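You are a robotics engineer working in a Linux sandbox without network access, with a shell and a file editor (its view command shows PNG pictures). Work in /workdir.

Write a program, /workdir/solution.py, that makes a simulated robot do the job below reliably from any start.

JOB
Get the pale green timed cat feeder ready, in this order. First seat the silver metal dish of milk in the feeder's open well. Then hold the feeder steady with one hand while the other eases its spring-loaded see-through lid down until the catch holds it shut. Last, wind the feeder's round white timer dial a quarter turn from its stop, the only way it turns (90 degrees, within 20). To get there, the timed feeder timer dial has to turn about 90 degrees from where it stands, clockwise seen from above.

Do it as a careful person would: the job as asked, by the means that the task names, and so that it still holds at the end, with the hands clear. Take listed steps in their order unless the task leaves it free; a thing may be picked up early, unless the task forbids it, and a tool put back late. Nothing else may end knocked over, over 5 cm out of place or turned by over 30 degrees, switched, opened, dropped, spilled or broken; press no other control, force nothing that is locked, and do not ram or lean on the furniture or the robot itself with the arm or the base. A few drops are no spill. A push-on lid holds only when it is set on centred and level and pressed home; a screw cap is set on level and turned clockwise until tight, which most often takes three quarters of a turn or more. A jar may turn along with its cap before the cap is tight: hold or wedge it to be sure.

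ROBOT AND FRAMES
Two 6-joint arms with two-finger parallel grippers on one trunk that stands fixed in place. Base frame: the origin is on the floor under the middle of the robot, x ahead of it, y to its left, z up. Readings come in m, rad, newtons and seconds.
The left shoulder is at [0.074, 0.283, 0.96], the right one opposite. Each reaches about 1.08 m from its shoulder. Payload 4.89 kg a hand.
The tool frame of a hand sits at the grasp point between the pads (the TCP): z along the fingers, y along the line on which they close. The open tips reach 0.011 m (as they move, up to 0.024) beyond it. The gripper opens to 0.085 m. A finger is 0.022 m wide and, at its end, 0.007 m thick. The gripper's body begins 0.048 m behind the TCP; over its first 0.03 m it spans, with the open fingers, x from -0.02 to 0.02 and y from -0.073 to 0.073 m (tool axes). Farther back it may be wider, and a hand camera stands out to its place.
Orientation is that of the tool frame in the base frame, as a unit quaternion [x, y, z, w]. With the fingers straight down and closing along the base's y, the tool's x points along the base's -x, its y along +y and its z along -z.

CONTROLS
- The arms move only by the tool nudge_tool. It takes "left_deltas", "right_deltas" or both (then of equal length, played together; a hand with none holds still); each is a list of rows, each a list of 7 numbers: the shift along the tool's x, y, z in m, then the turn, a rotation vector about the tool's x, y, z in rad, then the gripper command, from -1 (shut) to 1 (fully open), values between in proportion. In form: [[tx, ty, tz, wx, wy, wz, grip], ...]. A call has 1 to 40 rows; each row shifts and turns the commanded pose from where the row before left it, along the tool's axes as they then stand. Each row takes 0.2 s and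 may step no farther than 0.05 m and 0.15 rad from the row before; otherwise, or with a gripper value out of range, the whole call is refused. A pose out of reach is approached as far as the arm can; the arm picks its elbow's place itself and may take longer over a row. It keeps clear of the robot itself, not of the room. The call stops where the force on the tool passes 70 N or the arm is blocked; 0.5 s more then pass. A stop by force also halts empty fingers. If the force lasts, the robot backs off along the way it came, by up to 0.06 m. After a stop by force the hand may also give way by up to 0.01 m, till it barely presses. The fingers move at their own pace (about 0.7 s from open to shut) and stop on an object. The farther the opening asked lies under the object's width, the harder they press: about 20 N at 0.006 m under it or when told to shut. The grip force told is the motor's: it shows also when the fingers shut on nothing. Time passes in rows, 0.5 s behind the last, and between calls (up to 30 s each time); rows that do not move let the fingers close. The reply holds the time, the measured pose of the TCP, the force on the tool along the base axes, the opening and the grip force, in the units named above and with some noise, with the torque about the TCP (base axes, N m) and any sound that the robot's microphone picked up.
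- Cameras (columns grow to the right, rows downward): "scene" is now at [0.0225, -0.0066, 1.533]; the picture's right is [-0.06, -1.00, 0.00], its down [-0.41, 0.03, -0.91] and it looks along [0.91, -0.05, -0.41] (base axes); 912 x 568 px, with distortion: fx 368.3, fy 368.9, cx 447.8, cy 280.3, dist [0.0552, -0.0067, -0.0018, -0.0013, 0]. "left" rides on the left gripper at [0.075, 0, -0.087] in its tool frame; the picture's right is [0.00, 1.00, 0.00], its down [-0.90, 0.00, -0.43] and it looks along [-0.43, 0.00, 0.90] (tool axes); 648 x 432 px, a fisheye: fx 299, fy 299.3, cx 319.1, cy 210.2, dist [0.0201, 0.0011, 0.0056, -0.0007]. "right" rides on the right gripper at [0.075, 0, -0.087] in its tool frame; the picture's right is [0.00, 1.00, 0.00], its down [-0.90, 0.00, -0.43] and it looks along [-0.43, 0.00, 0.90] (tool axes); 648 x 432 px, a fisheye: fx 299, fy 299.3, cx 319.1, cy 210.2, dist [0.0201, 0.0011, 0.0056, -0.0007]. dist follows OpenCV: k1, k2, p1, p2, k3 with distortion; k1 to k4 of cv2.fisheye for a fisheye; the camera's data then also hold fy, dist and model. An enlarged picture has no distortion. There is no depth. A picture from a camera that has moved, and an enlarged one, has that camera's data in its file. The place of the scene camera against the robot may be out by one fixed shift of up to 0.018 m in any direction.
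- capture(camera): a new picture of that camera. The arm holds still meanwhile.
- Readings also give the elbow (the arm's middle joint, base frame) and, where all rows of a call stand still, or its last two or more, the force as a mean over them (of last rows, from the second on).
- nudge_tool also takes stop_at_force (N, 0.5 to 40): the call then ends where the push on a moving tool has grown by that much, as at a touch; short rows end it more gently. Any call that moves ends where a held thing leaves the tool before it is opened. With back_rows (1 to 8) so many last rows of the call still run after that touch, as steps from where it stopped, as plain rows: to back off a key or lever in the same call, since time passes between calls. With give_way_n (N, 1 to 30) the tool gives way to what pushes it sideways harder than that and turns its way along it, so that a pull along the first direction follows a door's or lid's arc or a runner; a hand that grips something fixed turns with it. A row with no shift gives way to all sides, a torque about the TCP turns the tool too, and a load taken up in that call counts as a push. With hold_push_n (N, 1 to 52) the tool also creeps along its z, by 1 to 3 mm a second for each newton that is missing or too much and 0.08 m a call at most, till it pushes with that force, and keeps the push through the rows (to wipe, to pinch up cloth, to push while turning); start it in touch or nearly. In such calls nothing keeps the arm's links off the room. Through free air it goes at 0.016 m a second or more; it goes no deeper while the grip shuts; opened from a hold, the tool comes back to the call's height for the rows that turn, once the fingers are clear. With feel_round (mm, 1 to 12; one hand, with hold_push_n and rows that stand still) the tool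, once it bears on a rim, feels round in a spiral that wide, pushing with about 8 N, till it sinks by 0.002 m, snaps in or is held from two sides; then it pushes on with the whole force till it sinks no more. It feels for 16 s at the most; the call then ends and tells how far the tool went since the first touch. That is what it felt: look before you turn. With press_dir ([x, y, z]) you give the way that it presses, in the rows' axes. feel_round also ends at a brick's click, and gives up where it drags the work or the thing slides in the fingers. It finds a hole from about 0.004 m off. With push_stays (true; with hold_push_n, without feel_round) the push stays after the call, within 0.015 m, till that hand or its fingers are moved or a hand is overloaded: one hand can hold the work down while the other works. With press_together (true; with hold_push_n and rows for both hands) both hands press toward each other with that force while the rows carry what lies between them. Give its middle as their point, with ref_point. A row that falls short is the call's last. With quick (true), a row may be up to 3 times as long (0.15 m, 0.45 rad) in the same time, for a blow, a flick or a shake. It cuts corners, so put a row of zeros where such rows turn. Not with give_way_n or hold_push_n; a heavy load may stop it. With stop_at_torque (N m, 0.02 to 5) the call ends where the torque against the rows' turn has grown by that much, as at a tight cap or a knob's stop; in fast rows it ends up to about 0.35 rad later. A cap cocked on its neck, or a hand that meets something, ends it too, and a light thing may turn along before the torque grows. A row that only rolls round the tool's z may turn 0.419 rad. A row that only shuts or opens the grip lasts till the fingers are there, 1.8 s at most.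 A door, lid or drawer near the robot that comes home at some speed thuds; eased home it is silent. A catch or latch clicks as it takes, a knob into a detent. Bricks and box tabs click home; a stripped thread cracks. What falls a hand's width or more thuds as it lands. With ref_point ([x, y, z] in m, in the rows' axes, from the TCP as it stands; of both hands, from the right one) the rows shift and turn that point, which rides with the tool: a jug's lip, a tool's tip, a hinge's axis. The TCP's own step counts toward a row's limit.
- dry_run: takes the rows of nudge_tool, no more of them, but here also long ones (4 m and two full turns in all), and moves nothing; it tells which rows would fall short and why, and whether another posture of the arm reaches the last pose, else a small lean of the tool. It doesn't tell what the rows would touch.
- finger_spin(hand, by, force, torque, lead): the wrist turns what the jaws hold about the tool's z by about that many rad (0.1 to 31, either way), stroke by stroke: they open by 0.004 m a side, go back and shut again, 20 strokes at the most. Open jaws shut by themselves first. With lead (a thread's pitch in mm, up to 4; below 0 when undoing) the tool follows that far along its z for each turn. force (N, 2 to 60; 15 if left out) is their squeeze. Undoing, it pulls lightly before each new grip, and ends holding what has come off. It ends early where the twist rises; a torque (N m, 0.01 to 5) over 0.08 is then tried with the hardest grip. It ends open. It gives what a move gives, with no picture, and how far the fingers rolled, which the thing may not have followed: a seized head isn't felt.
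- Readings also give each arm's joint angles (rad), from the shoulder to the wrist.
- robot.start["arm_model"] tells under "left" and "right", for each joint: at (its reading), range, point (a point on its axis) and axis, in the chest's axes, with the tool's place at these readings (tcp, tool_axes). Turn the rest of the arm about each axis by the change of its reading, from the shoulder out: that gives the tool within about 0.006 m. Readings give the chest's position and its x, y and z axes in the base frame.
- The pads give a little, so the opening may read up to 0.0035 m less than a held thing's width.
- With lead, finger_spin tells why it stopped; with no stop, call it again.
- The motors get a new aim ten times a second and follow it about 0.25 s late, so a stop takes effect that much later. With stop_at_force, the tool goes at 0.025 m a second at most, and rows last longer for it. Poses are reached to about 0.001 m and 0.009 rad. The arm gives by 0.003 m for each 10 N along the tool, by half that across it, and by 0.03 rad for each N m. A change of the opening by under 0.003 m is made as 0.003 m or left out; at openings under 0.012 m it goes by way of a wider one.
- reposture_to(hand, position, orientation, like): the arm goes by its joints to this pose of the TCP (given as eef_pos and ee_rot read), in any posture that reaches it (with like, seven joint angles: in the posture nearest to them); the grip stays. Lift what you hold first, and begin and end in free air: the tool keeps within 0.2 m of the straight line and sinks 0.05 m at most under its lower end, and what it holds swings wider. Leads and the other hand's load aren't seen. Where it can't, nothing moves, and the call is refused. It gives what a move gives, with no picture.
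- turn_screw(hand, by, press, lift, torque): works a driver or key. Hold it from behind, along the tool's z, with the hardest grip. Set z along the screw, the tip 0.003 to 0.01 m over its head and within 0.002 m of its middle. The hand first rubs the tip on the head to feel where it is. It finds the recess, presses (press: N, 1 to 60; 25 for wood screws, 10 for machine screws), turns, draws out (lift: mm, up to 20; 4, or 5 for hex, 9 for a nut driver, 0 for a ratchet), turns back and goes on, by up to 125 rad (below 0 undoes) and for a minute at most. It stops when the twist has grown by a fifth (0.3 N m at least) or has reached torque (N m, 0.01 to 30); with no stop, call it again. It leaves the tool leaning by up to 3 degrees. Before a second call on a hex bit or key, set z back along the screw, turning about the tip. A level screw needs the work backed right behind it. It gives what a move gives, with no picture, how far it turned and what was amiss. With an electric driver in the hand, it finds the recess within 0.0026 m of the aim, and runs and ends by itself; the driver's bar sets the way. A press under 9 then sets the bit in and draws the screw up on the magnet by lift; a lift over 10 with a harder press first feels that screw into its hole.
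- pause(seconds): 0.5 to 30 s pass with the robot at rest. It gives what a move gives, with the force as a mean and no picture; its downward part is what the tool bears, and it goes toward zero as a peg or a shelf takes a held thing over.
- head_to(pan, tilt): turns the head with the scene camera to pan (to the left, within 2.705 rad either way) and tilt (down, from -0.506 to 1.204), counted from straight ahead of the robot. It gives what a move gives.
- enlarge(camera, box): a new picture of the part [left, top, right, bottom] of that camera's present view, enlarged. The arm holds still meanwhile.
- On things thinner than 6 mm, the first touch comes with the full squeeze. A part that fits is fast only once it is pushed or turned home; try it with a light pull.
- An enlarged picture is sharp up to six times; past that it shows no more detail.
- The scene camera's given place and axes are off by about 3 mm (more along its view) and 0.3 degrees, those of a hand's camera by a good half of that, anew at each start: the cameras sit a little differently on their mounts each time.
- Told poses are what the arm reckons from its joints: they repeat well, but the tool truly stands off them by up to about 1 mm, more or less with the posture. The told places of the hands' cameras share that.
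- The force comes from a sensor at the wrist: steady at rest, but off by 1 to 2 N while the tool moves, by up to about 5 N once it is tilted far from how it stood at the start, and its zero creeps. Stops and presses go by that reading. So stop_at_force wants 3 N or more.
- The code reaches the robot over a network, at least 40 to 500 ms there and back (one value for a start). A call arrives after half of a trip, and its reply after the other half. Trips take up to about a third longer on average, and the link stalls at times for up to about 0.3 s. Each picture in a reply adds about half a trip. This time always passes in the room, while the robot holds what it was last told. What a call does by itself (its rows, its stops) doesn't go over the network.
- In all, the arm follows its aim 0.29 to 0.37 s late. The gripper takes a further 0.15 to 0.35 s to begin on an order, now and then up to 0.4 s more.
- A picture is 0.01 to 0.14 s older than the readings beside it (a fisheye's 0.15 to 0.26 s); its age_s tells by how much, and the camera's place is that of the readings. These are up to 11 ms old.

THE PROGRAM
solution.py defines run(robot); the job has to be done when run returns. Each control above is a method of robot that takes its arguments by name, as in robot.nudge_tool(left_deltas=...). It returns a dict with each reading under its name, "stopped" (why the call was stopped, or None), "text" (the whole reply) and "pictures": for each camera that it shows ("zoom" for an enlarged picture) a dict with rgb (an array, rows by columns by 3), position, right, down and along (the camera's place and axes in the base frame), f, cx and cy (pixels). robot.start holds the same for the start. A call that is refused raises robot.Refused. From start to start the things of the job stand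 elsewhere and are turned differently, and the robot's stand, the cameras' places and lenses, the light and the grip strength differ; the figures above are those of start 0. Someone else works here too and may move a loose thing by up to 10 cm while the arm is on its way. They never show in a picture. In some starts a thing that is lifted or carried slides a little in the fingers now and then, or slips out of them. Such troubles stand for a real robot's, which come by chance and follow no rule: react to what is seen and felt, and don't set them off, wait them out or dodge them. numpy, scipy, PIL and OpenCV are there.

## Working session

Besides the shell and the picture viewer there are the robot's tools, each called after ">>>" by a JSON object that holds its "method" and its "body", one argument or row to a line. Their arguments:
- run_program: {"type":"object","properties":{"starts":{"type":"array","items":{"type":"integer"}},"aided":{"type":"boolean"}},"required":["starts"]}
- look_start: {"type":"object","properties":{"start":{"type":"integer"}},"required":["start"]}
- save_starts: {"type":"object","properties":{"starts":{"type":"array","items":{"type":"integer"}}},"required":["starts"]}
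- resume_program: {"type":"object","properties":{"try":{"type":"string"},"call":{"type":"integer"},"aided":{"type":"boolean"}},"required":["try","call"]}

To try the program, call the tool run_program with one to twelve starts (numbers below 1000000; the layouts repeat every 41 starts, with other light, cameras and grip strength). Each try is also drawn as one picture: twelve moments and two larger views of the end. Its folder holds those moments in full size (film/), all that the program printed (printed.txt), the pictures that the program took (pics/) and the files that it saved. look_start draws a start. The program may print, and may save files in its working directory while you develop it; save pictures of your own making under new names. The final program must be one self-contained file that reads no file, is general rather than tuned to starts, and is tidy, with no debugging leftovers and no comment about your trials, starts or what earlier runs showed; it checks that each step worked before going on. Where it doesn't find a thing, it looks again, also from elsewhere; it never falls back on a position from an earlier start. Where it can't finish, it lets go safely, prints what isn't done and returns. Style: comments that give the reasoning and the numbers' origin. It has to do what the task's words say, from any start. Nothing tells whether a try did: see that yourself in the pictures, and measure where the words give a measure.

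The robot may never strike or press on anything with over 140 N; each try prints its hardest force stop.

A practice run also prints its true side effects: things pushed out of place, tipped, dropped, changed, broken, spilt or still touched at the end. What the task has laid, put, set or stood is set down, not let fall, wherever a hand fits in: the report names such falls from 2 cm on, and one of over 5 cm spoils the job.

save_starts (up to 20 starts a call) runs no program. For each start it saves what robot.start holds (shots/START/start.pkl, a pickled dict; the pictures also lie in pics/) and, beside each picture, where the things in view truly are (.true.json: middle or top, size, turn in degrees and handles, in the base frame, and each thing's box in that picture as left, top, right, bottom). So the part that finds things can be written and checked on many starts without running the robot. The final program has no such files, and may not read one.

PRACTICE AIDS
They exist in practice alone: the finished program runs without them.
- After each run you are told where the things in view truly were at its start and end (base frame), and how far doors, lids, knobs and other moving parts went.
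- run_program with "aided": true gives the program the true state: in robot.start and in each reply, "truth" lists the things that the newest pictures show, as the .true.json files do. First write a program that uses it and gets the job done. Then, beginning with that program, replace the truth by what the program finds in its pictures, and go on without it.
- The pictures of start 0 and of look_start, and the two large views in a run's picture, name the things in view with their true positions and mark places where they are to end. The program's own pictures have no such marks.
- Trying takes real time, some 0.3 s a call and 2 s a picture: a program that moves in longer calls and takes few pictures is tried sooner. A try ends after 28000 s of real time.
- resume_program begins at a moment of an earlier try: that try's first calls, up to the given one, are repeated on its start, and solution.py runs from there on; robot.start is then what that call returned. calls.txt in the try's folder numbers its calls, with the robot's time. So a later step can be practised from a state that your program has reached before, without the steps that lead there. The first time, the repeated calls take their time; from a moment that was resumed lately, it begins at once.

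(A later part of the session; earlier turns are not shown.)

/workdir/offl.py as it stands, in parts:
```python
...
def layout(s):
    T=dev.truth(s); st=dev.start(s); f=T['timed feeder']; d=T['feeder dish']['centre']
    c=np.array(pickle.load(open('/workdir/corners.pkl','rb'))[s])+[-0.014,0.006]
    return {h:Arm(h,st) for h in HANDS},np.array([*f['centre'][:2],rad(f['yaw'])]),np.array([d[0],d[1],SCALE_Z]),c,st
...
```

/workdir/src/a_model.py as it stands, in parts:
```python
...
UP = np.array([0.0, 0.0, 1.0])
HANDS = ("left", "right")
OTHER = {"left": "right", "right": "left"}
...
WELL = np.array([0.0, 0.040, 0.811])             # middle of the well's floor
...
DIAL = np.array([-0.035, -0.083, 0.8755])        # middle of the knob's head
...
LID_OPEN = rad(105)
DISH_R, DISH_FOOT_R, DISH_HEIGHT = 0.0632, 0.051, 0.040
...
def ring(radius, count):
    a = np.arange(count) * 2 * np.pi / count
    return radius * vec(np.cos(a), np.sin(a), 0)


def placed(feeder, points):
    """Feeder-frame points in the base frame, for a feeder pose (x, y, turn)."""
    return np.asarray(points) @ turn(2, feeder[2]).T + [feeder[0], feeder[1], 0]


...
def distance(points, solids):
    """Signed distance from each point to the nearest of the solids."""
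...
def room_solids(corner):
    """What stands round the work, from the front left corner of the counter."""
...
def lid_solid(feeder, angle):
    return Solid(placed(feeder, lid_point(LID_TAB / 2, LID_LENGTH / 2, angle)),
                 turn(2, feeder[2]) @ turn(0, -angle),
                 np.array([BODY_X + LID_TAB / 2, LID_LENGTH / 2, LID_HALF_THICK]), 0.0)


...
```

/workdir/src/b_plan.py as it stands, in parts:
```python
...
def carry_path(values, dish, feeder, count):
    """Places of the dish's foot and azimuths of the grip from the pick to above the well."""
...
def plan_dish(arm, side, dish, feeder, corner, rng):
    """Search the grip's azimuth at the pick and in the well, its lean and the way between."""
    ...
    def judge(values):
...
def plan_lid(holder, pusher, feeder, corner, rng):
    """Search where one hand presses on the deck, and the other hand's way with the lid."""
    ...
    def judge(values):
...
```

View /workdir/start0/pics/000_scene.png

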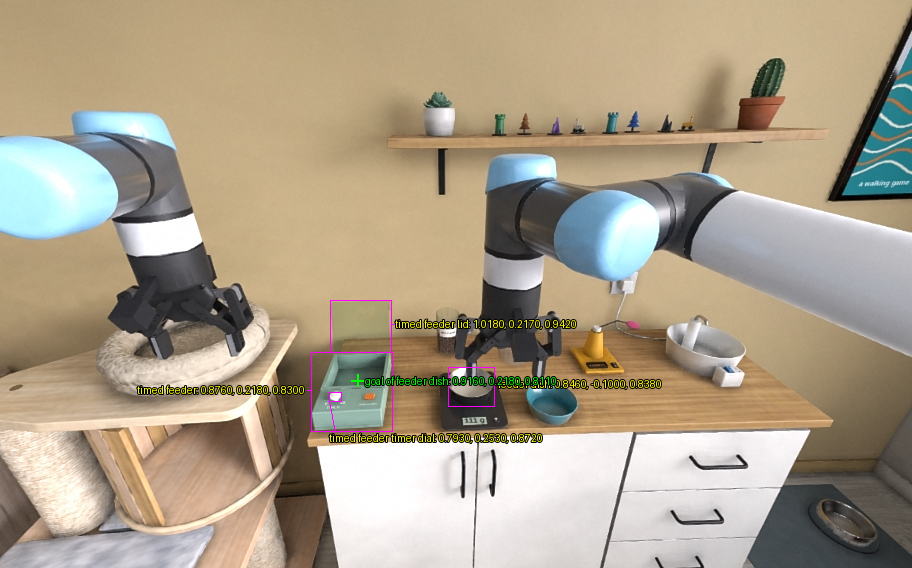

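```bash
cd /workdir && export OMP_NUM_THREADS=1 && (timeout 500 python3 offl.py dish > dish.txt 2>&1 & timeout 500 python3 offl.py lid > lid.txt 2>&1; wait); cat dish.txt; cat lid.txt
```

```text
0 -90 0.8/0.69 0.8/0.69 2.4/0.30 2.6/0.29 | ('left', -1) [ 2.21  2.22  0.05 -0.03 -0.1   0.01  0.57] 3.8s
1 -84 0.6/0.69 0.6/0.69 1.6/0.36 1.4/0.36 | ('left', 1) [ 2.34  2.32 -0.06 -0.   -0.09  0.01  0.44] 2.9s
2 -178 0.8/0.69 0.8/0.70 73.9/-2.39 71.6/-2.30 | ('left', -1) [ 2.56  2.54 -0.07 -0.07  0.07  0.01 -0.02] 2.7s
3 -95 0.7/0.69 0.7/0.69 0.7/0.70 0.7/0.69 | ('left', 1) [ 2.16  2.12 -0.06 -0.   -0.1  -0.01  0.66] 2.2s
4 -78 0.6/0.69 0.6/0.69 0.6/0.69 0.6/0.70 | ('left', 1) [ 2.42  2.42 -0.06  0.01  0.03 -0.   -0.52] 2.2s
5 -91 0.7/0.70 0.7/0.69 1.7/0.35 1.8/0.35 | ('left', -1) [ 2.2   2.21  0.05  0.01  0.06 -0.    0.07] 2.8s
6 48 1.6/0.46 9.4/-0.21 1.5/0.47 2.3/0.30 | ('right', 1) [ 2.75  3.32 -0.22 -0.02 -0.   -0.16  0.15] 2.6s
7 180 1.9/0.66 1.9/0.70 3.3/0.31 3.3/0.30 | ('left', 1) [ 3.11  2.5   0.03 -0.19  0.06  0.18 -0.24] 2.5s
8 140 11.8/-0.39 8.0/-0.01 1.9/0.48 1.9/0.38 | ('right', 1) [ 3.54  1.8  -0.19  0.13  0.09  0.77 -0.02] 3.2s
9 145 5.8/0.00 6.0/0.00 31.2/-0.88 34.1/-0.98 | ('left', 1) [ 2.76  1.84 -0.   -0.22  0.04  0.23  0.25] 4.2s
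10 151 3.0/0.24 6.9/-0.11 28.8/-0.64 23.9/-0.38 | ('left', 1) [ 2.52  1.98 -0.01 -0.22 -0.06 -0.33  0.44] 4.2s
11 18 1.2/0.66 1.0/0.69 0.8/0.69 0.8/0.69 | ('right', 1) [ 4.11  4.1  -0.06 -0.01  0.06  0.01 -0.21] 3.4s
12 -60 0.7/0.70 0.7/0.69 1.0/0.44 1.0/0.45 | ('left', 1) [ 2.72  2.73 -0.07  0.01  0.04  0.    0.36] 3.4s
13 177 1.6/0.41 1.6/0.41 1.5/0.56 1.5/0.53 | ('right', -1) [ 3.06  2.44  0.17 -0.14  0.08  0.11  0.01] 3.1s
14 -101 0.6/0.70 0.7/0.69 0.7/0.70 0.7/0.69 | ('left', 1) [ 2.    2.02 -0.07  0.03  0.09 -0.   -0.5 ] 2.4s
15 84 1.5/0.47 1.6/0.38 13.3/-0.59 13.4/-0.46 | ('left', 1) [ 3.24  3.94 -0.22 -0.01 -0.04 -0.12 -0.2 ] 2.8s
16 -29 0.8/0.70 0.8/0.70 3.0/0.29 3.5/0.26 | ('left', -1) [ 3.26  3.28  0.07  0.04  0.07  0.   -0.6 ] 4.3s
17 -91 0.8/0.69 0.8/0.69 0.8/0.69 0.8/0.70 | ('left', 1) [ 2.19  2.2  -0.05 -0.01 -0.09 -0.    0.48] 4.1s
18 -35 1.4/0.50 1.3/0.51 0.9/0.70 0.9/0.69 | ('right', 1) [ 3.18  3.17 -0.07  0.02  0.05  0.01  0.02] 4.0s
19 6 0.7/0.69 0.7/0.69 0.7/0.69 0.7/0.70 | ('right', -1) [ 3.9   3.89  0.07 -0.01 -0.03 -0.01  0.15] 3.0s
20 -130 0.7/0.69 0.7/0.67 0.7/0.69 0.7/0.69 | ('left', 1) [ 1.51  1.52 -0.05 -0.01  0.09 -0.02 -0.69] 3.8s
21 129 9.6/-0.16 13.1/-0.19 37.2/-1.42 44.2/-1.08 | ('left', 1) [ 2.09  1.22 -0.57 -0.23  0.1  -0.87  0.21] 2.7s
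22 111 16.3/-0.64 16.8/-0.63 1.4/0.47 12.0/-0.18 | ('right', 1) [ 3.8   4.42 -0.22  0.02  0.    0.1   0.03] 2.9s
23 -72 0.6/0.70 0.6/0.70 0.6/0.68 0.6/0.69 | ('left', 1) [ 2.49  2.52 -0.07  0.01  0.06 -0.02 -0.14] 3.3s
24 -82 0.6/0.69 0.6/0.70 1.7/0.36 1.6/0.36 | ('left', 1) [ 2.33  2.36 -0.05 -0.   -0.09 -0.01  0.64] 3.5s
25 18 1.0/0.66 0.9/0.70 0.8/0.68 0.8/0.68 | ('right', -1) [ 4.09  4.1   0.04 -0.01 -0.01 -0.    0.25] 2.7s
26 79 1.4/0.48 1.6/0.35 1.2/0.45 2.0/0.34 | ('right', 1) [ 3.81  3.86 -0.23  0.   -0.03  0.05 -0.15] 2.8s
27 179 3.5/0.70 3.3/0.50 3.4/0.56 3.8/0.47 | ('left', -1) [ 3.51  2.35 -0.   -0.22  0.08  0.27 -0.19] 2.4s
28 -100 0.6/0.69 0.6/0.69 0.6/0.70 0.6/0.69 | ('left', 1) [ 2.05  2.05 -0.06 -0.03 -0.08  0.    0.27] 2.9s
29 -8 0.8/0.69 0.8/0.70 4.3/0.21 4.7/0.13 | ('left', -1) [ 3.62  3.64  0.07 -0.04 -0.08 -0.   -0.01] 3.8s
30 105 0.7/0.69 1.5/0.38 1.3/0.47 2.7/0.29 | ('left', 1) [ 1.39  1.18  0.05 -0.02  0.07  0.08  0.1 ] 3.5s
31 -132 0.6/0.70 0.6/0.69 1.2/0.38 1.3/0.38 | ('left', 1) [ 3.28  3.34  0.07 -0.02  0.01  0.03  0.14] 3.8s
32 96 0.8/0.69 1.6/0.34 1.3/0.46 2.2/0.30 | ('left', 1) [ 1.79  1.04  0.06 -0.    0.03  0.25  0.63] 3.4s
33 82 1.1/0.66 1.8/0.39 1.6/0.48 1.0/0.61 | ('right', -1) [ 4.59  5.22 -0.03  0.02 -0.09  0.04  0.03] 4.9s
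34 -105 0.6/0.69 0.6/0.69 18.4/-0.71 25.4/-0.77 | ('left', 1) [ 1.99  1.95 -0.06  0.03  0.08  0.02 -0.1 ] 3.6s
35 114 1.5/0.43 1.6/0.36 27.3/-1.02 32.0/-1.50 | ('left', 1) [ 2.9   1.3  -0.14  0.05 -0.08 -0.55 -0.03] 3.9s
36 -24 0.8/0.69 0.8/0.68 0.8/0.69 0.8/0.68 | ('right', 1) [ 3.34  3.37 -0.06  0.02  0.09 -0.   -0.23] 3.8s
37 -157 1.0/0.70 0.9/0.69 0.9/0.66 0.9/0.67 | ('left', -1) [ 2.85  2.91 -0.05 -0.11  0.06 -0.02 -0.32] 3.5s
38 -73 1.4/0.40 1.4/0.41 0.9/0.69 0.9/0.69 | ('right', -1) [ 4.36  4.36 -0.06 -0.    0.03  0.    0.44] 3.5s
39 2 0.8/0.70 0.7/0.70 1.2/0.46 1.3/0.44 | ('left', -1) [ 3.47  3.82  0.06 -0.02 -0.03 -0.05  0.06] 3.4s
0 -90 48.2/-1.73 0.6/0.64 | right [ 0.07 -0.11  0.53  0.78  2.07  2.22 -0.07  0.13 -0.94  0.93 -1.95  0.02  0.01  0.01 -0.39  0.71] 2.8s
1 -84 62.0/-1.94 0.1/0.80 | right [ 0.01 -0.11  0.51  0.63  0.88  2.24 -0.07  0.11 -1.08  0.92 -2.12  0.03  0.01 -0.35 -0.1   0.39] 2.3s
2 -178 0.0/0.98 55.1/-2.58 | left [ 0.01 -0.08 -0.36  0.26 -0.72  2.25  0.04  0.11  0.66  1.16 -0.26  0.03 -0.01  0.03 -0.05  0.03] 2.3s
3 -95 0.0/0.97 0.2/0.79 | left [ 0.01 -0.09 -1.02  0.15 -1.29  2.2   0.07  0.14  1.26  1.1  -1.22 -0.04 -0.03  0.33 -0.29  0.31] 2.2s
4 -78 19.6/-1.09 0.1/0.73 | right [ 0.01 -0.09  0.54  0.05 -0.75  2.16 -0.02  0.13 -1.31  1.01  1.34 -0.04 -0.03 -0.07 -0.19 -0.03] 2.3s
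5 -91 44.8/-1.74 1.0/0.44 | right [ 0.03 -0.11  0.99  0.68  3.03  2.16 -0.07  0.15 -0.78  0.87 -1.44  0.06 -0.01 -0.25 -0.01 -0.2 ] 2.3s
6 48 0.8/0.53 0.0/1.00 | right [-0.07 -0.06  0.63  0.46 -1.68  2.08 -0.04  0.14 -0.8   0.67  0.19 -0.   -0.04 -0.05  0.04 -0.02] 2.8s
7 180 0.0/1.03 1.3/0.30 | left [ 0.01 -0.07 -1.44  0.    0.41  2.35 -0.02  0.1   1.22  0.82 -0.07 -0.03  0.01 -0.   -0.    0.  ] 2.6s
8 140 0.0/1.11 7.5/-0.22 | left [ 0.01 -0.11 -1.46  0.   -1.65  2.2  -0.04  0.11  0.98  0.78  0.56  0.05  0.    0.   -0.    0.  ] 2.5s
9 145 0.0/1.02 54.5/-2.08 | left [ 0.01 -0.08 -0.74  0.3  -0.7   2.31  0.04  0.11  0.87  0.81 -0.8  -0.05 -0.   -0.07 -0.06  0.02] 2.4s
10 151 0.0/1.00 41.1/-1.33 | left [ 0.03 -0.11 -0.27  0.22 -2.43  2.33  0.05  0.11  0.91  0.87 -1.1  -0.06 -0.    0.03 -0.05 -0.01] 2.5s
11 18 0.0/0.98 0.0/1.01 | right [-0.01 -0.11  0.73  0.04  0.97  2.24  0.03  0.12 -0.52  0.75 -2.49 -0.02 -0.02 -0.    0.01 -0.  ] 3.8s
12 -60 60.8/-1.44 0.0/1.04 | right [ 0.01 -0.11  1.18  0.   -0.78  2.11 -0.05  0.13 -1.23  0.77  1.17  0.01 -0.02 -0.   -0.   -0.  ] 4.0s
13 177 0.0/1.02 0.3/0.94 | left [ 0.02 -0.11 -0.39  0.13 -0.77  2.23  0.06  0.1   0.28  0.83 -0.61 -0.05  0.01 -0.   -0.07 -0.03] 3.3s
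14 -101 0.0/0.97 0.8/0.54 | left [ 0.01 -0.1  -1.16  0.1  -0.69  2.21  0.07  0.14  0.98  1.08 -1.27 -0.01 -0.    0.18 -0.23  0.05] 3.0s
15 84 14.6/-0.59 0.6/0.60 | right [-0.07 -0.07  0.88  1.05 -1.65  2.19  0.01  0.13 -0.23  0.67 -1.95  0.   -0.02  0.1  -0.12 -0.04] 2.6s
16 -29 97.8/-3.29 0.0/1.01 | right [-0.   -0.11  0.47  0.23  0.    2.15 -0.    0.13 -0.89  0.74 -1.67 -0.02  0.01  0.02 -0.   -0.02] 2.5s
17 -91 0.1/0.79 0.2/0.91 | left [ 0.01 -0.08 -0.18  0.17 -2.84  2.3   0.07  0.1   1.17  1.19 -1.29 -0.01  0.02  0.31 -0.2   0.39] 3.0s
18 -35 36.8/-1.33 0.0/1.01 | right [ 0.02 -0.11  0.13  0.   -2.73  2.08 -0.    0.14 -1.07  0.55 -2.12 -0.01 -0.04  0.    0.    0.  ] 2.5s
19 6 0.0/1.08 0.0/1.09 | left [ 0.01 -0.11  0.66  0.    0.51  2.25 -0.06  0.12  0.1   1.19 -0.17 -0.    0.   -0.    0.    0.  ] 2.7s
20 -130 0.0/1.04 13.4/-0.48 | left [ 0.01 -0.11 -1.23  0.   -0.43  2.24  0.05  0.12  1.25  0.84 -0.58 -0.02  0.   -0.   -0.   -0.  ] 2.6s
21 129 0.2/0.72 106.2/-3.88 | left [ 0.02 -0.1  -0.25  0.45  1.68  2.07 -0.01  0.12  0.19  0.96 -1.08 -0.01 -0.01  0.1  -0.28 -0.16] 3.7s
22 111 0.0/1.01 0.7/0.48 | left [ 0.02 -0.11 -0.3   0.22 -2.94  2.38  0.04  0.14  0.35  0.97 -0.52 -0.03 -0.03  0.01 -0.04  0.01] 3.6s
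23 -72 28.9/-1.74 0.0/1.08 | right [ 0.01 -0.08  0.23  0.02  0.08  2.15 -0.07  0.14 -1.36  0.78 -1.19  0.01 -0.03 -0.01 -0.06  0.02] 3.8s
24 -82 69.9/-2.46 0.2/0.84 | right [ 0.02 -0.11  0.35  0.7  -0.26  2.18 -0.07  0.13 -1.07  0.87 -2.12  0.01  0.    0.26 -0.01  0.36] 3.8s
25 18 0.4/0.90 0.0/1.02 | right [-0.01 -0.11  0.55  0.32  1.06  2.37 -0.02  0.14 -0.64  0.88 -1.41 -0.04 -0.02 -0.04 -0.06 -0.01] 2.5s
26 79 1.4/0.34 0.1/0.96 | right [-0.07 -0.07  0.99  0.66  1.36  2.31  0.03  0.1  -0.16  0.77  1.45  0.02  0.    0.07 -0.11 -0.13] 3.1s
27 179 0.0/1.01 0.4/0.56 | left [ 0.01 -0.08 -0.9   0.   -0.02  2.35  0.    0.12  1.18  0.83 -0.92 -0.03  0.   -0.    0.    0.  ] 3.3s
28 -100 0.0/0.92 1.8/0.33 | left [ 0.01 -0.11 -0.81  0.07 -1.22  2.24  0.07  0.14  0.96  1.07 -1.02 -0.01 -0.03  0.2  -0.5   0.17] 2.6s
29 -8 23.3/-1.34 0.0/1.00 | right [-0.07 -0.11  0.64  0.09 -0.62  2.14  0.01  0.14 -0.73  0.3   0.49 -0.03 -0.04 -0.   -0.01 -0.01] 2.5s
30 105 0.0/1.05 0.2/0.94 | left [ 0.01 -0.11 -0.22  0.   -2.14  2.25  0.    0.1   1.22  0.71  0.74  0.03  0.01  0.    0.   -0.  ] 2.5s
31 -132 0.0/1.11 26.3/-1.52 | left [ 0.   -0.11 -0.49  0.   -1.1   2.21  0.07  0.12  1.08  0.91 -0.61 -0.02 -0.01  0.    0.    0.  ] 2.6s
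32 96 0.0/1.03 0.1/0.98 | left [ 0.01 -0.09 -0.1   0.07 -2.56  2.13  0.05  0.12  0.58  0.88 -0.71 -0.05 -0.    0.02 -0.01 -0.02] 4.0s
33 82 0.0/1.04 0.0/0.98 | left [ 0.01 -0.09 -0.53  0.2   2.18  2.34 -0.03  0.11  0.42  0.86  0.27 -0.03  0.03  0.03 -0.05  0.03] 3.1s
34 -105 37.6/-1.13 32.1/-1.78 | right [ 0.01 -0.06  0.16  0.88  2.34  1.92  0.07  0.07 -0.01  0.63 -0.06 -0.03  0.   -0.07 -0.42  1.  ] 3.1s
35 114 0.0/1.00 37.5/-1.76 | left [ 0.02 -0.11 -0.2   0.24 -1.48  2.36  0.04  0.1   0.73  0.97  0.67 -0.07  0.    0.01 -0.06 -0.  ] 3.5s
36 -24 10.5/-0.17 0.0/1.07 | right [ 0.   -0.1   0.99  0.    0.97  2.12  0.04  0.11 -1.27  0.58 -2.04 -0.03  0.01 -0.    0.    0.  ] 3.8s
37 -157 0.0/1.02 0.2/0.95 | left [ 0.01 -0.09 -0.8   0.   -1.81  2.36  0.05  0.11  1.2   0.86 -0.81 -0.03  0.    0.01  0.01  0.01] 3.6s
38 -73 28.9/-1.70 0.0/1.00 | right [ 0.02 -0.11  0.6   0.3   2.37  2.11 -0.07  0.14 -1.27  0.79 -2.12  0.    0.   -0.21 -0.16  0.1 ] 3.7s
39 2 1.0/0.55 0.0/1.04 | right [-0.07 -0.11  0.79  0.08 -1.17  2.05  0.02  0.13 -0.56  0.57  1.1  -0.01 -0.01  0.   -0.02 -0.01] 3.7s
```

```bash
cd /workdir && export OMP_NUM_THREADS=1 && cat > t1.py <<'E'
from offl import *
for s in range(40):
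    arms,F,D,C,st=layout(s)
    d=placed(F,DIAL); w=placed(F,WELL)
    print(s,F[:2],round(np.degrees(F[2])),'dish',D[:2],'corner',C,'dial',d[:2],'reach L/R dial',[round(float(np.linalg.norm((d-arms[h].base)[:2])),2) for h in HANDS],'well',[round(float(np.linalg.norm((w-arms[h].base)[:2])),2) for h in HANDS],'dish',[round(float(np.linalg.norm((D-arms[h].base)[:2])),2) for h in HANDS])
print(arms['left'].base, st['arm_model']['left'])
E
python3 t1.py
```

```text
0 [0.88 0.22] -90 dish [ 0.85 -0.1 ] corner [0.7  0.29] dial [0.79 0.25] reach L/R dial [0.75, 1.0] well [0.88, 1.07] dish [0.94, 0.85]
1 [0.87 0.22] -84 dish [ 0.9  -0.01] corner [0.71 0.32] dial [0.78 0.24] reach L/R dial [0.74, 0.98] well [0.87, 1.06] dish [0.94, 0.93]
2 [1.02 0.22] -178 dish [ 0.84 -0.03] corner [0.66 0.32] dial [1.05 0.3 ] reach L/R dial [1.0, 1.23] well [0.99, 1.13] dish [0.9, 0.88]
3 [0.75 0.19] -95 dish [ 0.8  -0.08] corner [0.63 0.24] dial [0.67 0.23] reach L/R dial [0.64, 0.89] well [0.77, 0.95] dish [0.89, 0.81]
4 [0.82 0.13] -78 dish [ 0.84 -0.08] corner [0.67 0.27] dial [0.74 0.15] reach L/R dial [0.73, 0.88] well [0.85, 0.98] dish [0.93, 0.85]
5 [0.88 0.2 ] -91 dish [ 0.84 -0.1 ] corner [0.66 0.26] dial [0.8  0.23] reach L/R dial [0.76, 0.99] well [0.89, 1.06] dish [0.94, 0.85]
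6 [0.96 0.1 ] 48 dish [ 0.89 -0.2 ] corner [0.68 0.19] dial [1.   0.02] reach L/R dial [1.02, 1.04] well [0.92, 1.03] dish [1.04, 0.86]
7 [0.81 0.21] 180 dish [ 0.8  -0.05] corner [0.63 0.31] dial [0.85 0.3 ] reach L/R dial [0.8, 1.06] well [0.79, 0.96] dish [0.87, 0.82]
8 [0.84 0.08] 140 dish [ 0.84 -0.2 ] corner [0.71 0.2 ] dial [0.92 0.12] reach L/R dial [0.91, 1.02] well [0.84, 0.89] dish [1.0, 0.81]
9 [0.95 0.15] 145 dish [ 0.9 -0.1] corner [0.7  0.27] dial [1.03 0.2 ] reach L/R dial [0.99, 1.15] well [0.92, 1.02] dish [0.99, 0.89]
10 [0.96 0.14] 151 dish [ 0.9  -0.18] corner [0.71 0.26] dial [1.03 0.19] reach L/R dial [0.99, 1.14] well [0.93, 1.02] dish [1.03, 0.87]
11 [0.83 0.09] 18 dish [ 0.84 -0.21] corner [0.68 0.27] dial [ 0.82 -0.  ] reach L/R dial [0.87, 0.87] well [0.81, 0.93] dish [1.01, 0.81]
12 [0.87 0.11] -60 dish [ 0.81 -0.15] corner [0.68 0.26] dial [0.78 0.1 ] reach L/R dial [0.79, 0.89] well [0.89, 1.01] dish [0.94, 0.8]
13 [0.95 0.04] 177 dish [ 0.84 -0.27] corner [0.65 0.21] dial [0.99 0.12] reach L/R dial [0.98, 1.07] well [0.98, 0.98] dish [1.05, 0.8]
14 [0.81 0.17] -101 dish [ 0.8  -0.09] corner [0.61 0.28] dial [0.73 0.22] reach L/R dial [0.7, 0.93] well [0.83, 0.98] dish [0.9, 0.8]
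15 [0.93 0.18] 84 dish [ 0.84 -0.09] corner [0.68 0.25] dial [1.01 0.14] reach L/R dial [0.99, 1.11] well [0.86, 1.03] dish [0.94, 0.85]
16 [0.93 0.16] -29 dish [ 0.8 -0.1] corner [0.68 0.32] dial [0.86 0.1 ] reach L/R dial [0.86, 0.96] well [0.92, 1.08] dish [0.9, 0.8]
17 [0.77 0.2 ] -91 dish [ 0.84 -0.15] corner [0.68 0.3 ] dial [0.69 0.24] reach L/R dial [0.65, 0.91] well [0.78, 0.97] dish [0.97, 0.83]
18 [0.87 0.09] -35 dish [ 0.84 -0.27] corner [0.67 0.2 ] dial [0.79 0.04] reach L/R dial [0.82, 0.86] well [0.88, 0.99] dish [1.04, 0.8]
19 [0.77 0.15] 6 dish [ 0.8  -0.08] corner [0.62 0.25] dial [0.74 0.07] reach L/R dial [0.77, 0.84] well [0.74, 0.93] dish [0.89, 0.81]
20 [0.84 0.1 ] -130 dish [ 0.79 -0.2 ] corner [0.67 0.21] dial [0.8  0.18] reach L/R dial [0.78, 0.95] well [0.88, 0.95] dish [0.96, 0.76]
21 [0.96 0.11] 129 dish [ 0.9  -0.23] corner [0.71 0.2 ] dial [1.05 0.13] reach L/R dial [1.03, 1.13] well [0.94, 1.01] dish [1.06, 0.86]
22 [0.88 0.11] 111 dish [ 0.94 -0.15] corner [0.71 0.24] dial [0.97 0.11] reach L/R dial [0.96, 1.05] well [0.84, 0.94] dish [1.05, 0.92]
23 [0.8  0.13] -72 dish [ 0.8 -0.1] corner [0.62 0.25] dial [0.71 0.14] reach L/R dial [0.71, 0.86] well [0.83, 0.96] dish [0.9, 0.8]
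24 [0.86 0.23] -82 dish [ 0.9  -0.01] corner [0.7  0.32] dial [0.77 0.25] reach L/R dial [0.73, 0.98] well [0.86, 1.07] dish [0.94, 0.93]
25 [0.9  0.12] 18 dish [ 0.89 -0.15] corner [0.65 0.26] dial [0.89 0.03] reach L/R dial [0.91, 0.94] well [0.86, 1.01] dish [1.0, 0.87]
26 [0.91 0.14] 79 dish [ 0.9  -0.07] corner [0.73 0.25] dial [0.98 0.09] reach L/R dial [0.98, 1.06] well [0.85, 0.99] dish [0.97, 0.91]
27 [0.74 0.22] 179 dish [ 0.8 -0.1] corner [0.67 0.33] dial [0.78 0.3 ] reach L/R dial [0.73, 1.02] well [0.72, 0.91] dish [0.9, 0.81]
28 [0.83 0.07] -100 dish [ 0.8  -0.14] corner [0.61 0.22] dial [0.75 0.12] reach L/R dial [0.76, 0.88] well [0.88, 0.94] dish [0.92, 0.79]
29 [0.92 0.16] -8 dish [ 0.8  -0.09] corner [0.61 0.25] dial [0.87 0.08] reach L/R dial [0.88, 0.95] well [0.89, 1.06] dish [0.9, 0.8]
30 [0.8  0.23] 105 dish [ 0.84 -0.02] corner [0.67 0.3 ] dial [0.89 0.21] reach L/R dial [0.86, 1.05] well [0.73, 0.95] dish [0.9, 0.88]
31 [0.91 0.16] -132 dish [ 0.84 -0.09] corner [0.68 0.26] dial [0.87 0.24] reach L/R dial [0.83, 1.05] well [0.93, 1.04] dish [0.93, 0.85]
32 [0.85 0.19] 96 dish [ 0.9  -0.07] corner [0.72 0.27] dial [0.93 0.16] reach L/R dial [0.91, 1.05] well [0.78, 0.96] dish [0.97, 0.9]
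33 [0.83 0.08] 82 dish [ 0.84 -0.24] corner [0.65 0.21] dial [0.91 0.04] reach L/R dial [0.93, 0.97] well [0.81, 0.89] dish [1.03, 0.8]
34 [0.91 0.2 ] -105 dish [ 0.9  -0.04] corner [0.7  0.32] dial [0.84 0.26] reach L/R dial [0.8, 1.04] well [0.92, 1.08] dish [0.95, 0.92]
35 [0.9 0.2] 114 dish [ 0.89 -0.1 ] corner [0.67 0.3 ] dial [0.99 0.2 ] reach L/R dial [0.96, 1.12] well [0.84, 1.01] dish [0.98, 0.89]
36 [0.78 0.15] -24 dish [ 0.74 -0.15] corner [0.63 0.27] dial [0.72 0.09] reach L/R dial [0.74, 0.83] well [0.78, 0.96] dish [0.89, 0.74]
37 [0.83 0.15] -157 dish [ 0.81 -0.15] corner [0.67 0.24] dial [0.83 0.24] reach L/R dial [0.79, 1.01] well [0.84, 0.95] dish [0.94, 0.79]
38 [0.83 0.11] -73 dish [ 0.84 -0.28] corner [0.67 0.2 ] dial [0.75 0.12] reach L/R dial [0.75, 0.87] well [0.87, 0.98] dish [1.05, 0.8]
39 [0.93 0.11] 2 dish [ 0.84 -0.12] corner [0.68 0.21] dial [0.9  0.02] reach L/R dial [0.93, 0.95] well [0.91, 1.04] dish [0.95, 0.84]
[0.06 0.42 0.96] {'at': [0.14486, -0.02548, 0.0, 1.568, 1.54235, 1.57062, 0.14451], 'range': [[-2.96706, 2.96706], [-1.65806, 1.95477], [0.0, 0.0], [0.03491, 2.86234], [-1.15192, 4.76475], [-2.96706, 2.96706], [-3.05433, 3.05433]], 'point': [[0.06, 0.42, 0.0], [0.0401, 0.2834, 0.0], [0.0401, 0.2834, 0.0], [0.0482, 0.4146, 0.4249], [0.436, 0.3581, 0.436], [0.4176, 0.2324, 0.436], [0.5166, 0.2179, 0.336]], 'axis': [[0.0, 0.0, -1.0], [0.1444, 0.9895, 0.0], [0.0, 0.0, 0.0], [0.1444, 0.9895, 0.0], [-0.1444, -0.9895, 0.0], [0.9895, -0.1444, -0.0001], [0.0001, 0.0001, 1.0]], 'slides': [False, False, False, False, False, False, False], 'tcp': [0.5166, 0.2179, 0.1939], 'tool_axes': [[-1.0, 0.0003, 0.0001], [0.0003, 1.0, -0.0001], [-0.0001, -0.0001, -1.0]]}
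```

```bash
cd /workdir && python3 mont.py shots/21/pics/000_scene.png shots/34/pics/000_scene.png shots/9/pics/000_scene.png shots/2/pics/000_scene.png; cat mont.py
```

```text
import sys
from PIL import Image, ImageDraw
def mont(fs,out='/workdir/v.png',w=648,h=432,cols=3):
    im=Image.new('RGB',(w*min(cols,len(fs)),h*((len(fs)+cols-1)//cols)))
    for i,f in enumerate(fs):
        a=Image.open(f).convert('RGB'); k=min(w/a.width,h/a.height); a=a.resize((int(a.width*k),int(a.height*k)))
        ImageDraw.Draw(a).text((3,3),'/'.join(f.split('/')[-3:]),fill=(255,255,0)); im.paste(a,((i%cols)*w,(i//cols)*h))
    im.save(out)
if __name__=='__main__': mont(sys.argv[1:])
```

View /workdir/v.png

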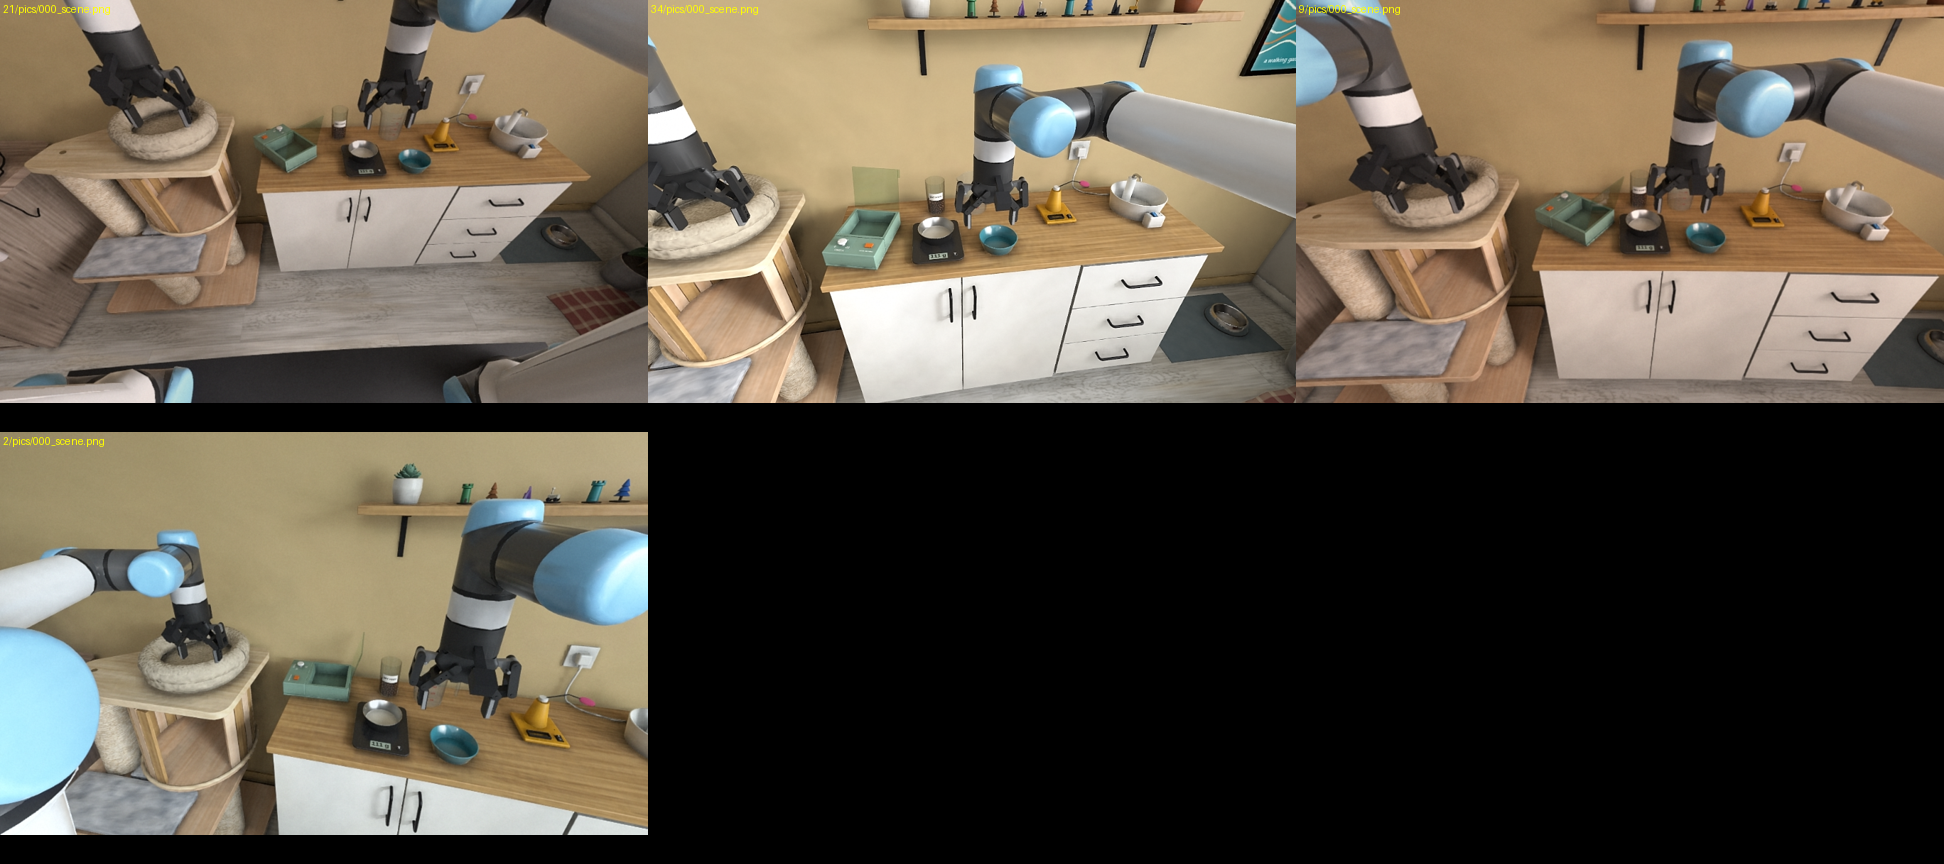

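```bash
cd /workdir && export OMP_NUM_THREADS=1 && cat > t2.py <<'E'
from offl import *
import offl
orig=offl.search
def big(judge,low,high,rng,first=600,size=120,rounds=14):
    p=orig(judge,low,high,rng,first*K,size*K,rounds*2)
    m,e=judge(p.values[None]); print('   ',round(p.cost,2),p.values,np.array([np.min(x) for x in m]))
    return p
offl.search=big
K=3
what=sys.argv[1]
for s in map(int,sys.argv[2:]):
    arms,F,D,C,st=layout(s); rng=np.random.default_rng(0); print(s)
    for rep in range(2):
        if what=='dish':
            for h in HANDS:
                for k in (1,-1): plan_dish(arms[h],k,D,F,C,rng)
        if what=='lid':
            for h in HANDS: plan_lid(arms[h],arms[OTHER[h]],F,C,rng)
E
(python3 t2.py dish 21 9 > o1.txt & python3 t2.py lid 34 5 > o2.txt; wait); cat o1.txt o2.txt
```

```text
21
    6.95 [ 2.01  1.25 -0.48 -0.19  0.1   0.58  0.61] [ 0.82  3.99  1.07  0.48  2.69  0.92  1.76  0.55  0.34 -0.01]
    10.22 [ 3.23  2.98 -0.36 -0.2   0.1  -0.34  0.69] [ 0.27  3.82  1.15  1.34  0.91  0.34  0.27  0.18  0.32 -0.01]
    33.52 [ 3.81  2.75 -0.16  0.08 -0.03  0.28  0.53] [ 0.3   4.36  1.1   1.38 15.86 -1.39 -0.37  0.3   0.4   1.46]
    38.78 [ 4.44  2.93 -0.   -0.25  0.02  0.95  0.7 ] [-0.69  4.49  0.92  1.43 16.    0.17 -1.17  1.13  0.64  0.16]
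    6.84 [ 1.94  1.23 -0.54 -0.2   0.1   0.59  0.6 ] [1.26 3.9  1.07 0.64 2.94 0.93 1.82 0.47 0.32 0.  ]
    12.57 [ 3.15  2.97 -0.35 -0.25  0.1   0.6   0.65] [ 0.31  4.15  1.06  1.34  0.37  0.35  0.31  0.19  0.31 -0.17]
    33.58 [ 3.42  2.75 -0.16  0.08 -0.02  0.1   0.49] [ 0.32  4.76  1.17  1.38 14.97 -1.39 -0.39  0.32  0.4   1.52]
    38.81 [ 4.39  2.92 -0.   -0.25  0.02  1.    0.7 ] [-0.73  4.5   0.91  1.43 15.95  0.18 -1.16  1.08  0.64  0.16]
9
    2.63 [ 3.29  1.69 -0.03 -0.19 -0.05 -0.14  0.67] [1.18 4.52 1.15 1.42 1.49 0.81 1.41 0.83 0.67 0.24]
    3.06 [ 3.6   1.92 -0.11 -0.21 -0.04  0.06  0.68] [0.9  4.38 1.09 1.4  1.39 0.7  2.69 0.89 0.57 0.24]
    33.87 [ 2.67  2.06 -0.58 -0.21  0.05 -0.03  0.46] [ 0.26  4.42  1.19  1.3   8.43  0.39  0.29 -0.86 -0.55  0.01]
    29.99 [ 3.36  3.23 -0.06 -0.25 -0.02 -0.67  0.7 ] [-0.65  4.47  1.04  1.41  5.54  0.32 -0.78  1.13  0.56  0.24]
    2.66 [ 3.22  1.75  0.   -0.19 -0.05 -0.15  0.66] [2.02 4.5  1.16 1.43 1.09 0.71 1.7  1.19 0.64 0.24]
    3.07 [ 3.61  1.89 -0.11 -0.21 -0.04 -0.06  0.65] [0.87 4.38 0.91 1.4  1.41 0.77 2.39 1.12 0.57 0.24]
    31.18 [ 2.32  2.06 -0.59 -0.24 -0.02  0.23  0.67] [ 0.31  4.5   1.2   1.3   5.8   0.38  0.3  -0.88 -0.55  0.24]
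    32.28 [ 4.    3.21 -0.03 -0.21  0.05 -0.17  0.51] [-0.48  5.08  1.16  1.42  8.4   0.31 -0.94  1.08  0.6   0.  ]
34
    33.34 [ 0.01 -0.06  0.13  0.39  2.04  1.94  0.07  0.07  0.62  1.17  2.35 -0.01  0.    0.61 -0.22 -0.23] [11.74  5.53  1.25 -0.19  2.35  1.18  3.15  2.79  1.57  1.66  3.55  3.07 -1.62  1.64 12.16  0.31  0.4   0.88  1.99  1.93]
    34.83 [ 0.07 -0.11  0.47  0.9   1.92  1.92  0.    0.07 -0.41  0.64  2.3  -0.06  0.01  0.63 -0.25 -0.73] [10.03  5.71  1.25  1.64  4.93  1.16  2.73  3.4   1.    7.23  2.63  2.67 -1.71  3.56  6.04  2.32  0.4  -0.23  2.5   2.31]
    33.43 [ 0.01 -0.11  0.66  0.72  1.19  1.93  0.07  0.07  0.63  1.17  2.34 -0.    0.   -0.07 -0.28 -0.15] [15.08  3.23  1.25 -0.22  4.31  1.24  3.11  2.78  1.54  7.    2.18  2.89 -1.6   0.95  6.26  0.33  0.4   0.89  1.3   1.02]
    32.09 [ 0.03 -0.11  0.19  0.47 -0.72  1.92  0.04  0.13 -0.71  0.83  2.92 -0.07 -0.04 -0.08 -0.17  0.71] [ 2.18  5.07  1.25  0.84  3.51  0.63  3.1   2.85  1.33  7.47  3.76  2.73 -1.74  2.65  3.48  2.37  0.84  0.01  1.    1.41]
5
    43.78 [ 0.01 -0.09 -0.45  0.26  2.17  1.95  0.07  0.09  0.65  1.14  1.9  -0.01 -0.    0.38 -0.26 -0.52] [13.58  5.54  1.25 -0.86  3.3   1.18  3.17  3.06  1.01  4.12  4.09  2.15 -1.72  1.25  7.75  0.32  0.73  0.47  0.55  0.96]
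    1.34 [ 0.01 -0.08 -0.27  0.79  1.7   2.21 -0.07  0.13 -0.89  0.92  1.17  0.04 -0.01 -0.45 -0.54  0.19] [2.67 2.89 1.25 0.68 2.06 1.18 3.09 0.39 1.23 3.1  1.37 2.14 0.58 3.62 6.33 0.4  1.36 0.62 2.15 1.51]
    39.15 [ 0.03 -0.11  0.34  0.21  1.68  1.93  0.07  0.07  0.61  1.11  0.75 -0.01  0.    0.03 -0.15 -0.77] [12.4   5.48  1.25 -0.37  4.66  1.19  3.21  2.1   0.74  5.33  4.3   2.49 -1.65  1.7   5.46  0.31  0.4   0.09  0.73  1.01]
    1.21 [ 0.01 -0.11 -0.16  0.59 -0.99  2.05 -0.07  0.15 -0.97  1.01 -1.84  0.04 -0.01 -0.53 -0.37  0.71] [3.71 3.89 1.25 0.69 1.42 1.13 3.1  0.79 2.15 6.89 3.49 2.34 0.35 2.19 4.14 0.31 1.76 0.98 1.93 2.28]
```

```bash
cd /workdir && export OMP_NUM_THREADS=1 && cat > t3.py <<'E'
from offl import *
np.set_printoptions(precision=3)
for s,v in ((9,[ 3.22,1.75,0.,-0.19,-0.05,-0.15,0.66]),(21,[ 1.94,1.23,-0.54,-0.2,0.1,0.59,0.6 ])):
    arms,F,D,C,st=layout(s)
    feet,az=carry_path(np.array(v),D,F,12)
    outline = np.vstack([ring(DISH_R, 16) + UP * DISH_HEIGHT, ring(DISH_FOOT_R, 8)])
    load=feet[:,None]+outline
    print(feet)
    for so in [lid_solid(F,LID_OPEN)]+room_solids(C)[:-1]: print(distance(load,[so]).min(1))
E
python3 t3.py
```

```text
[[ 0.895 -0.104  0.84 ]
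 [ 0.892 -0.086  0.853]
 [ 0.879 -0.07   0.859]
 [ 0.857 -0.058  0.856]
 [ 0.826 -0.047  0.847]
 [ 0.791 -0.037  0.84 ]
 [ 0.757 -0.027  0.84 ]
 [ 0.733 -0.015  0.84 ]
 [ 0.732  0.004  0.84 ]
 [ 0.762  0.031  0.874]
 [ 0.831  0.067  0.883]
 [ 0.93   0.112  0.883]]
[0.048 0.032 0.025 0.028 0.039 0.053 0.063 0.066 0.053 0.006 0.007 0.029]
[0.193 0.196 0.209 0.232 0.262 0.298 0.331 0.355 0.357 0.326 0.258 0.159]
[0.431 0.417 0.413 0.418 0.433 0.449 0.459 0.468 0.469 0.426 0.397 0.387]
[0.442 0.424 0.409 0.396 0.385 0.376 0.366 0.353 0.335 0.309 0.273 0.228]
[0.466 0.448 0.435 0.426 0.421 0.419 0.419 0.414 0.398 0.362 0.308 0.248]
[0.091 0.093 0.108 0.132 0.165 0.201 0.236 0.262 0.267 0.246 0.202 0.157]
[0.131 0.148 0.168 0.191 0.217 0.246 0.276 0.301 0.316 0.317 0.312 0.32 ]
[[ 0.895 -0.234  0.84 ]
 [ 0.89  -0.202  0.84 ]
 [ 0.874 -0.163  0.84 ]
 [ 0.847 -0.12   0.844]
 [ 0.813 -0.072  0.849]
 [ 0.776 -0.024  0.851]
 [ 0.743  0.023  0.854]
 [ 0.722  0.063  0.858]
 [ 0.725  0.092  0.866]
 [ 0.761  0.104  0.883]
 [ 0.833  0.099  0.883]
 [ 0.932  0.079  0.883]]
[0.132 0.102 0.068 0.043 0.036 0.034 0.03  0.022 0.011 0.003 0.008 0.028]
[0.202 0.207 0.224 0.25  0.284 0.321 0.355 0.375 0.372 0.336 0.265 0.165]
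[0.431 0.432 0.433 0.433 0.436 0.446 0.455 0.464 0.458 0.43  0.406 0.388]
[0.51  0.478 0.439 0.396 0.349 0.3   0.253 0.214 0.186 0.175 0.181 0.2  ]
[0.535 0.503 0.467 0.429 0.39  0.353 0.322 0.294 0.267 0.24  0.22  0.22 ]
[0.114 0.11  0.121 0.151 0.194 0.244 0.294 0.332 0.345 0.322 0.264 0.185]
[0.082 0.11  0.151 0.202 0.26  0.321 0.378 0.423 0.445 0.436 0.399 0.35 ]
```

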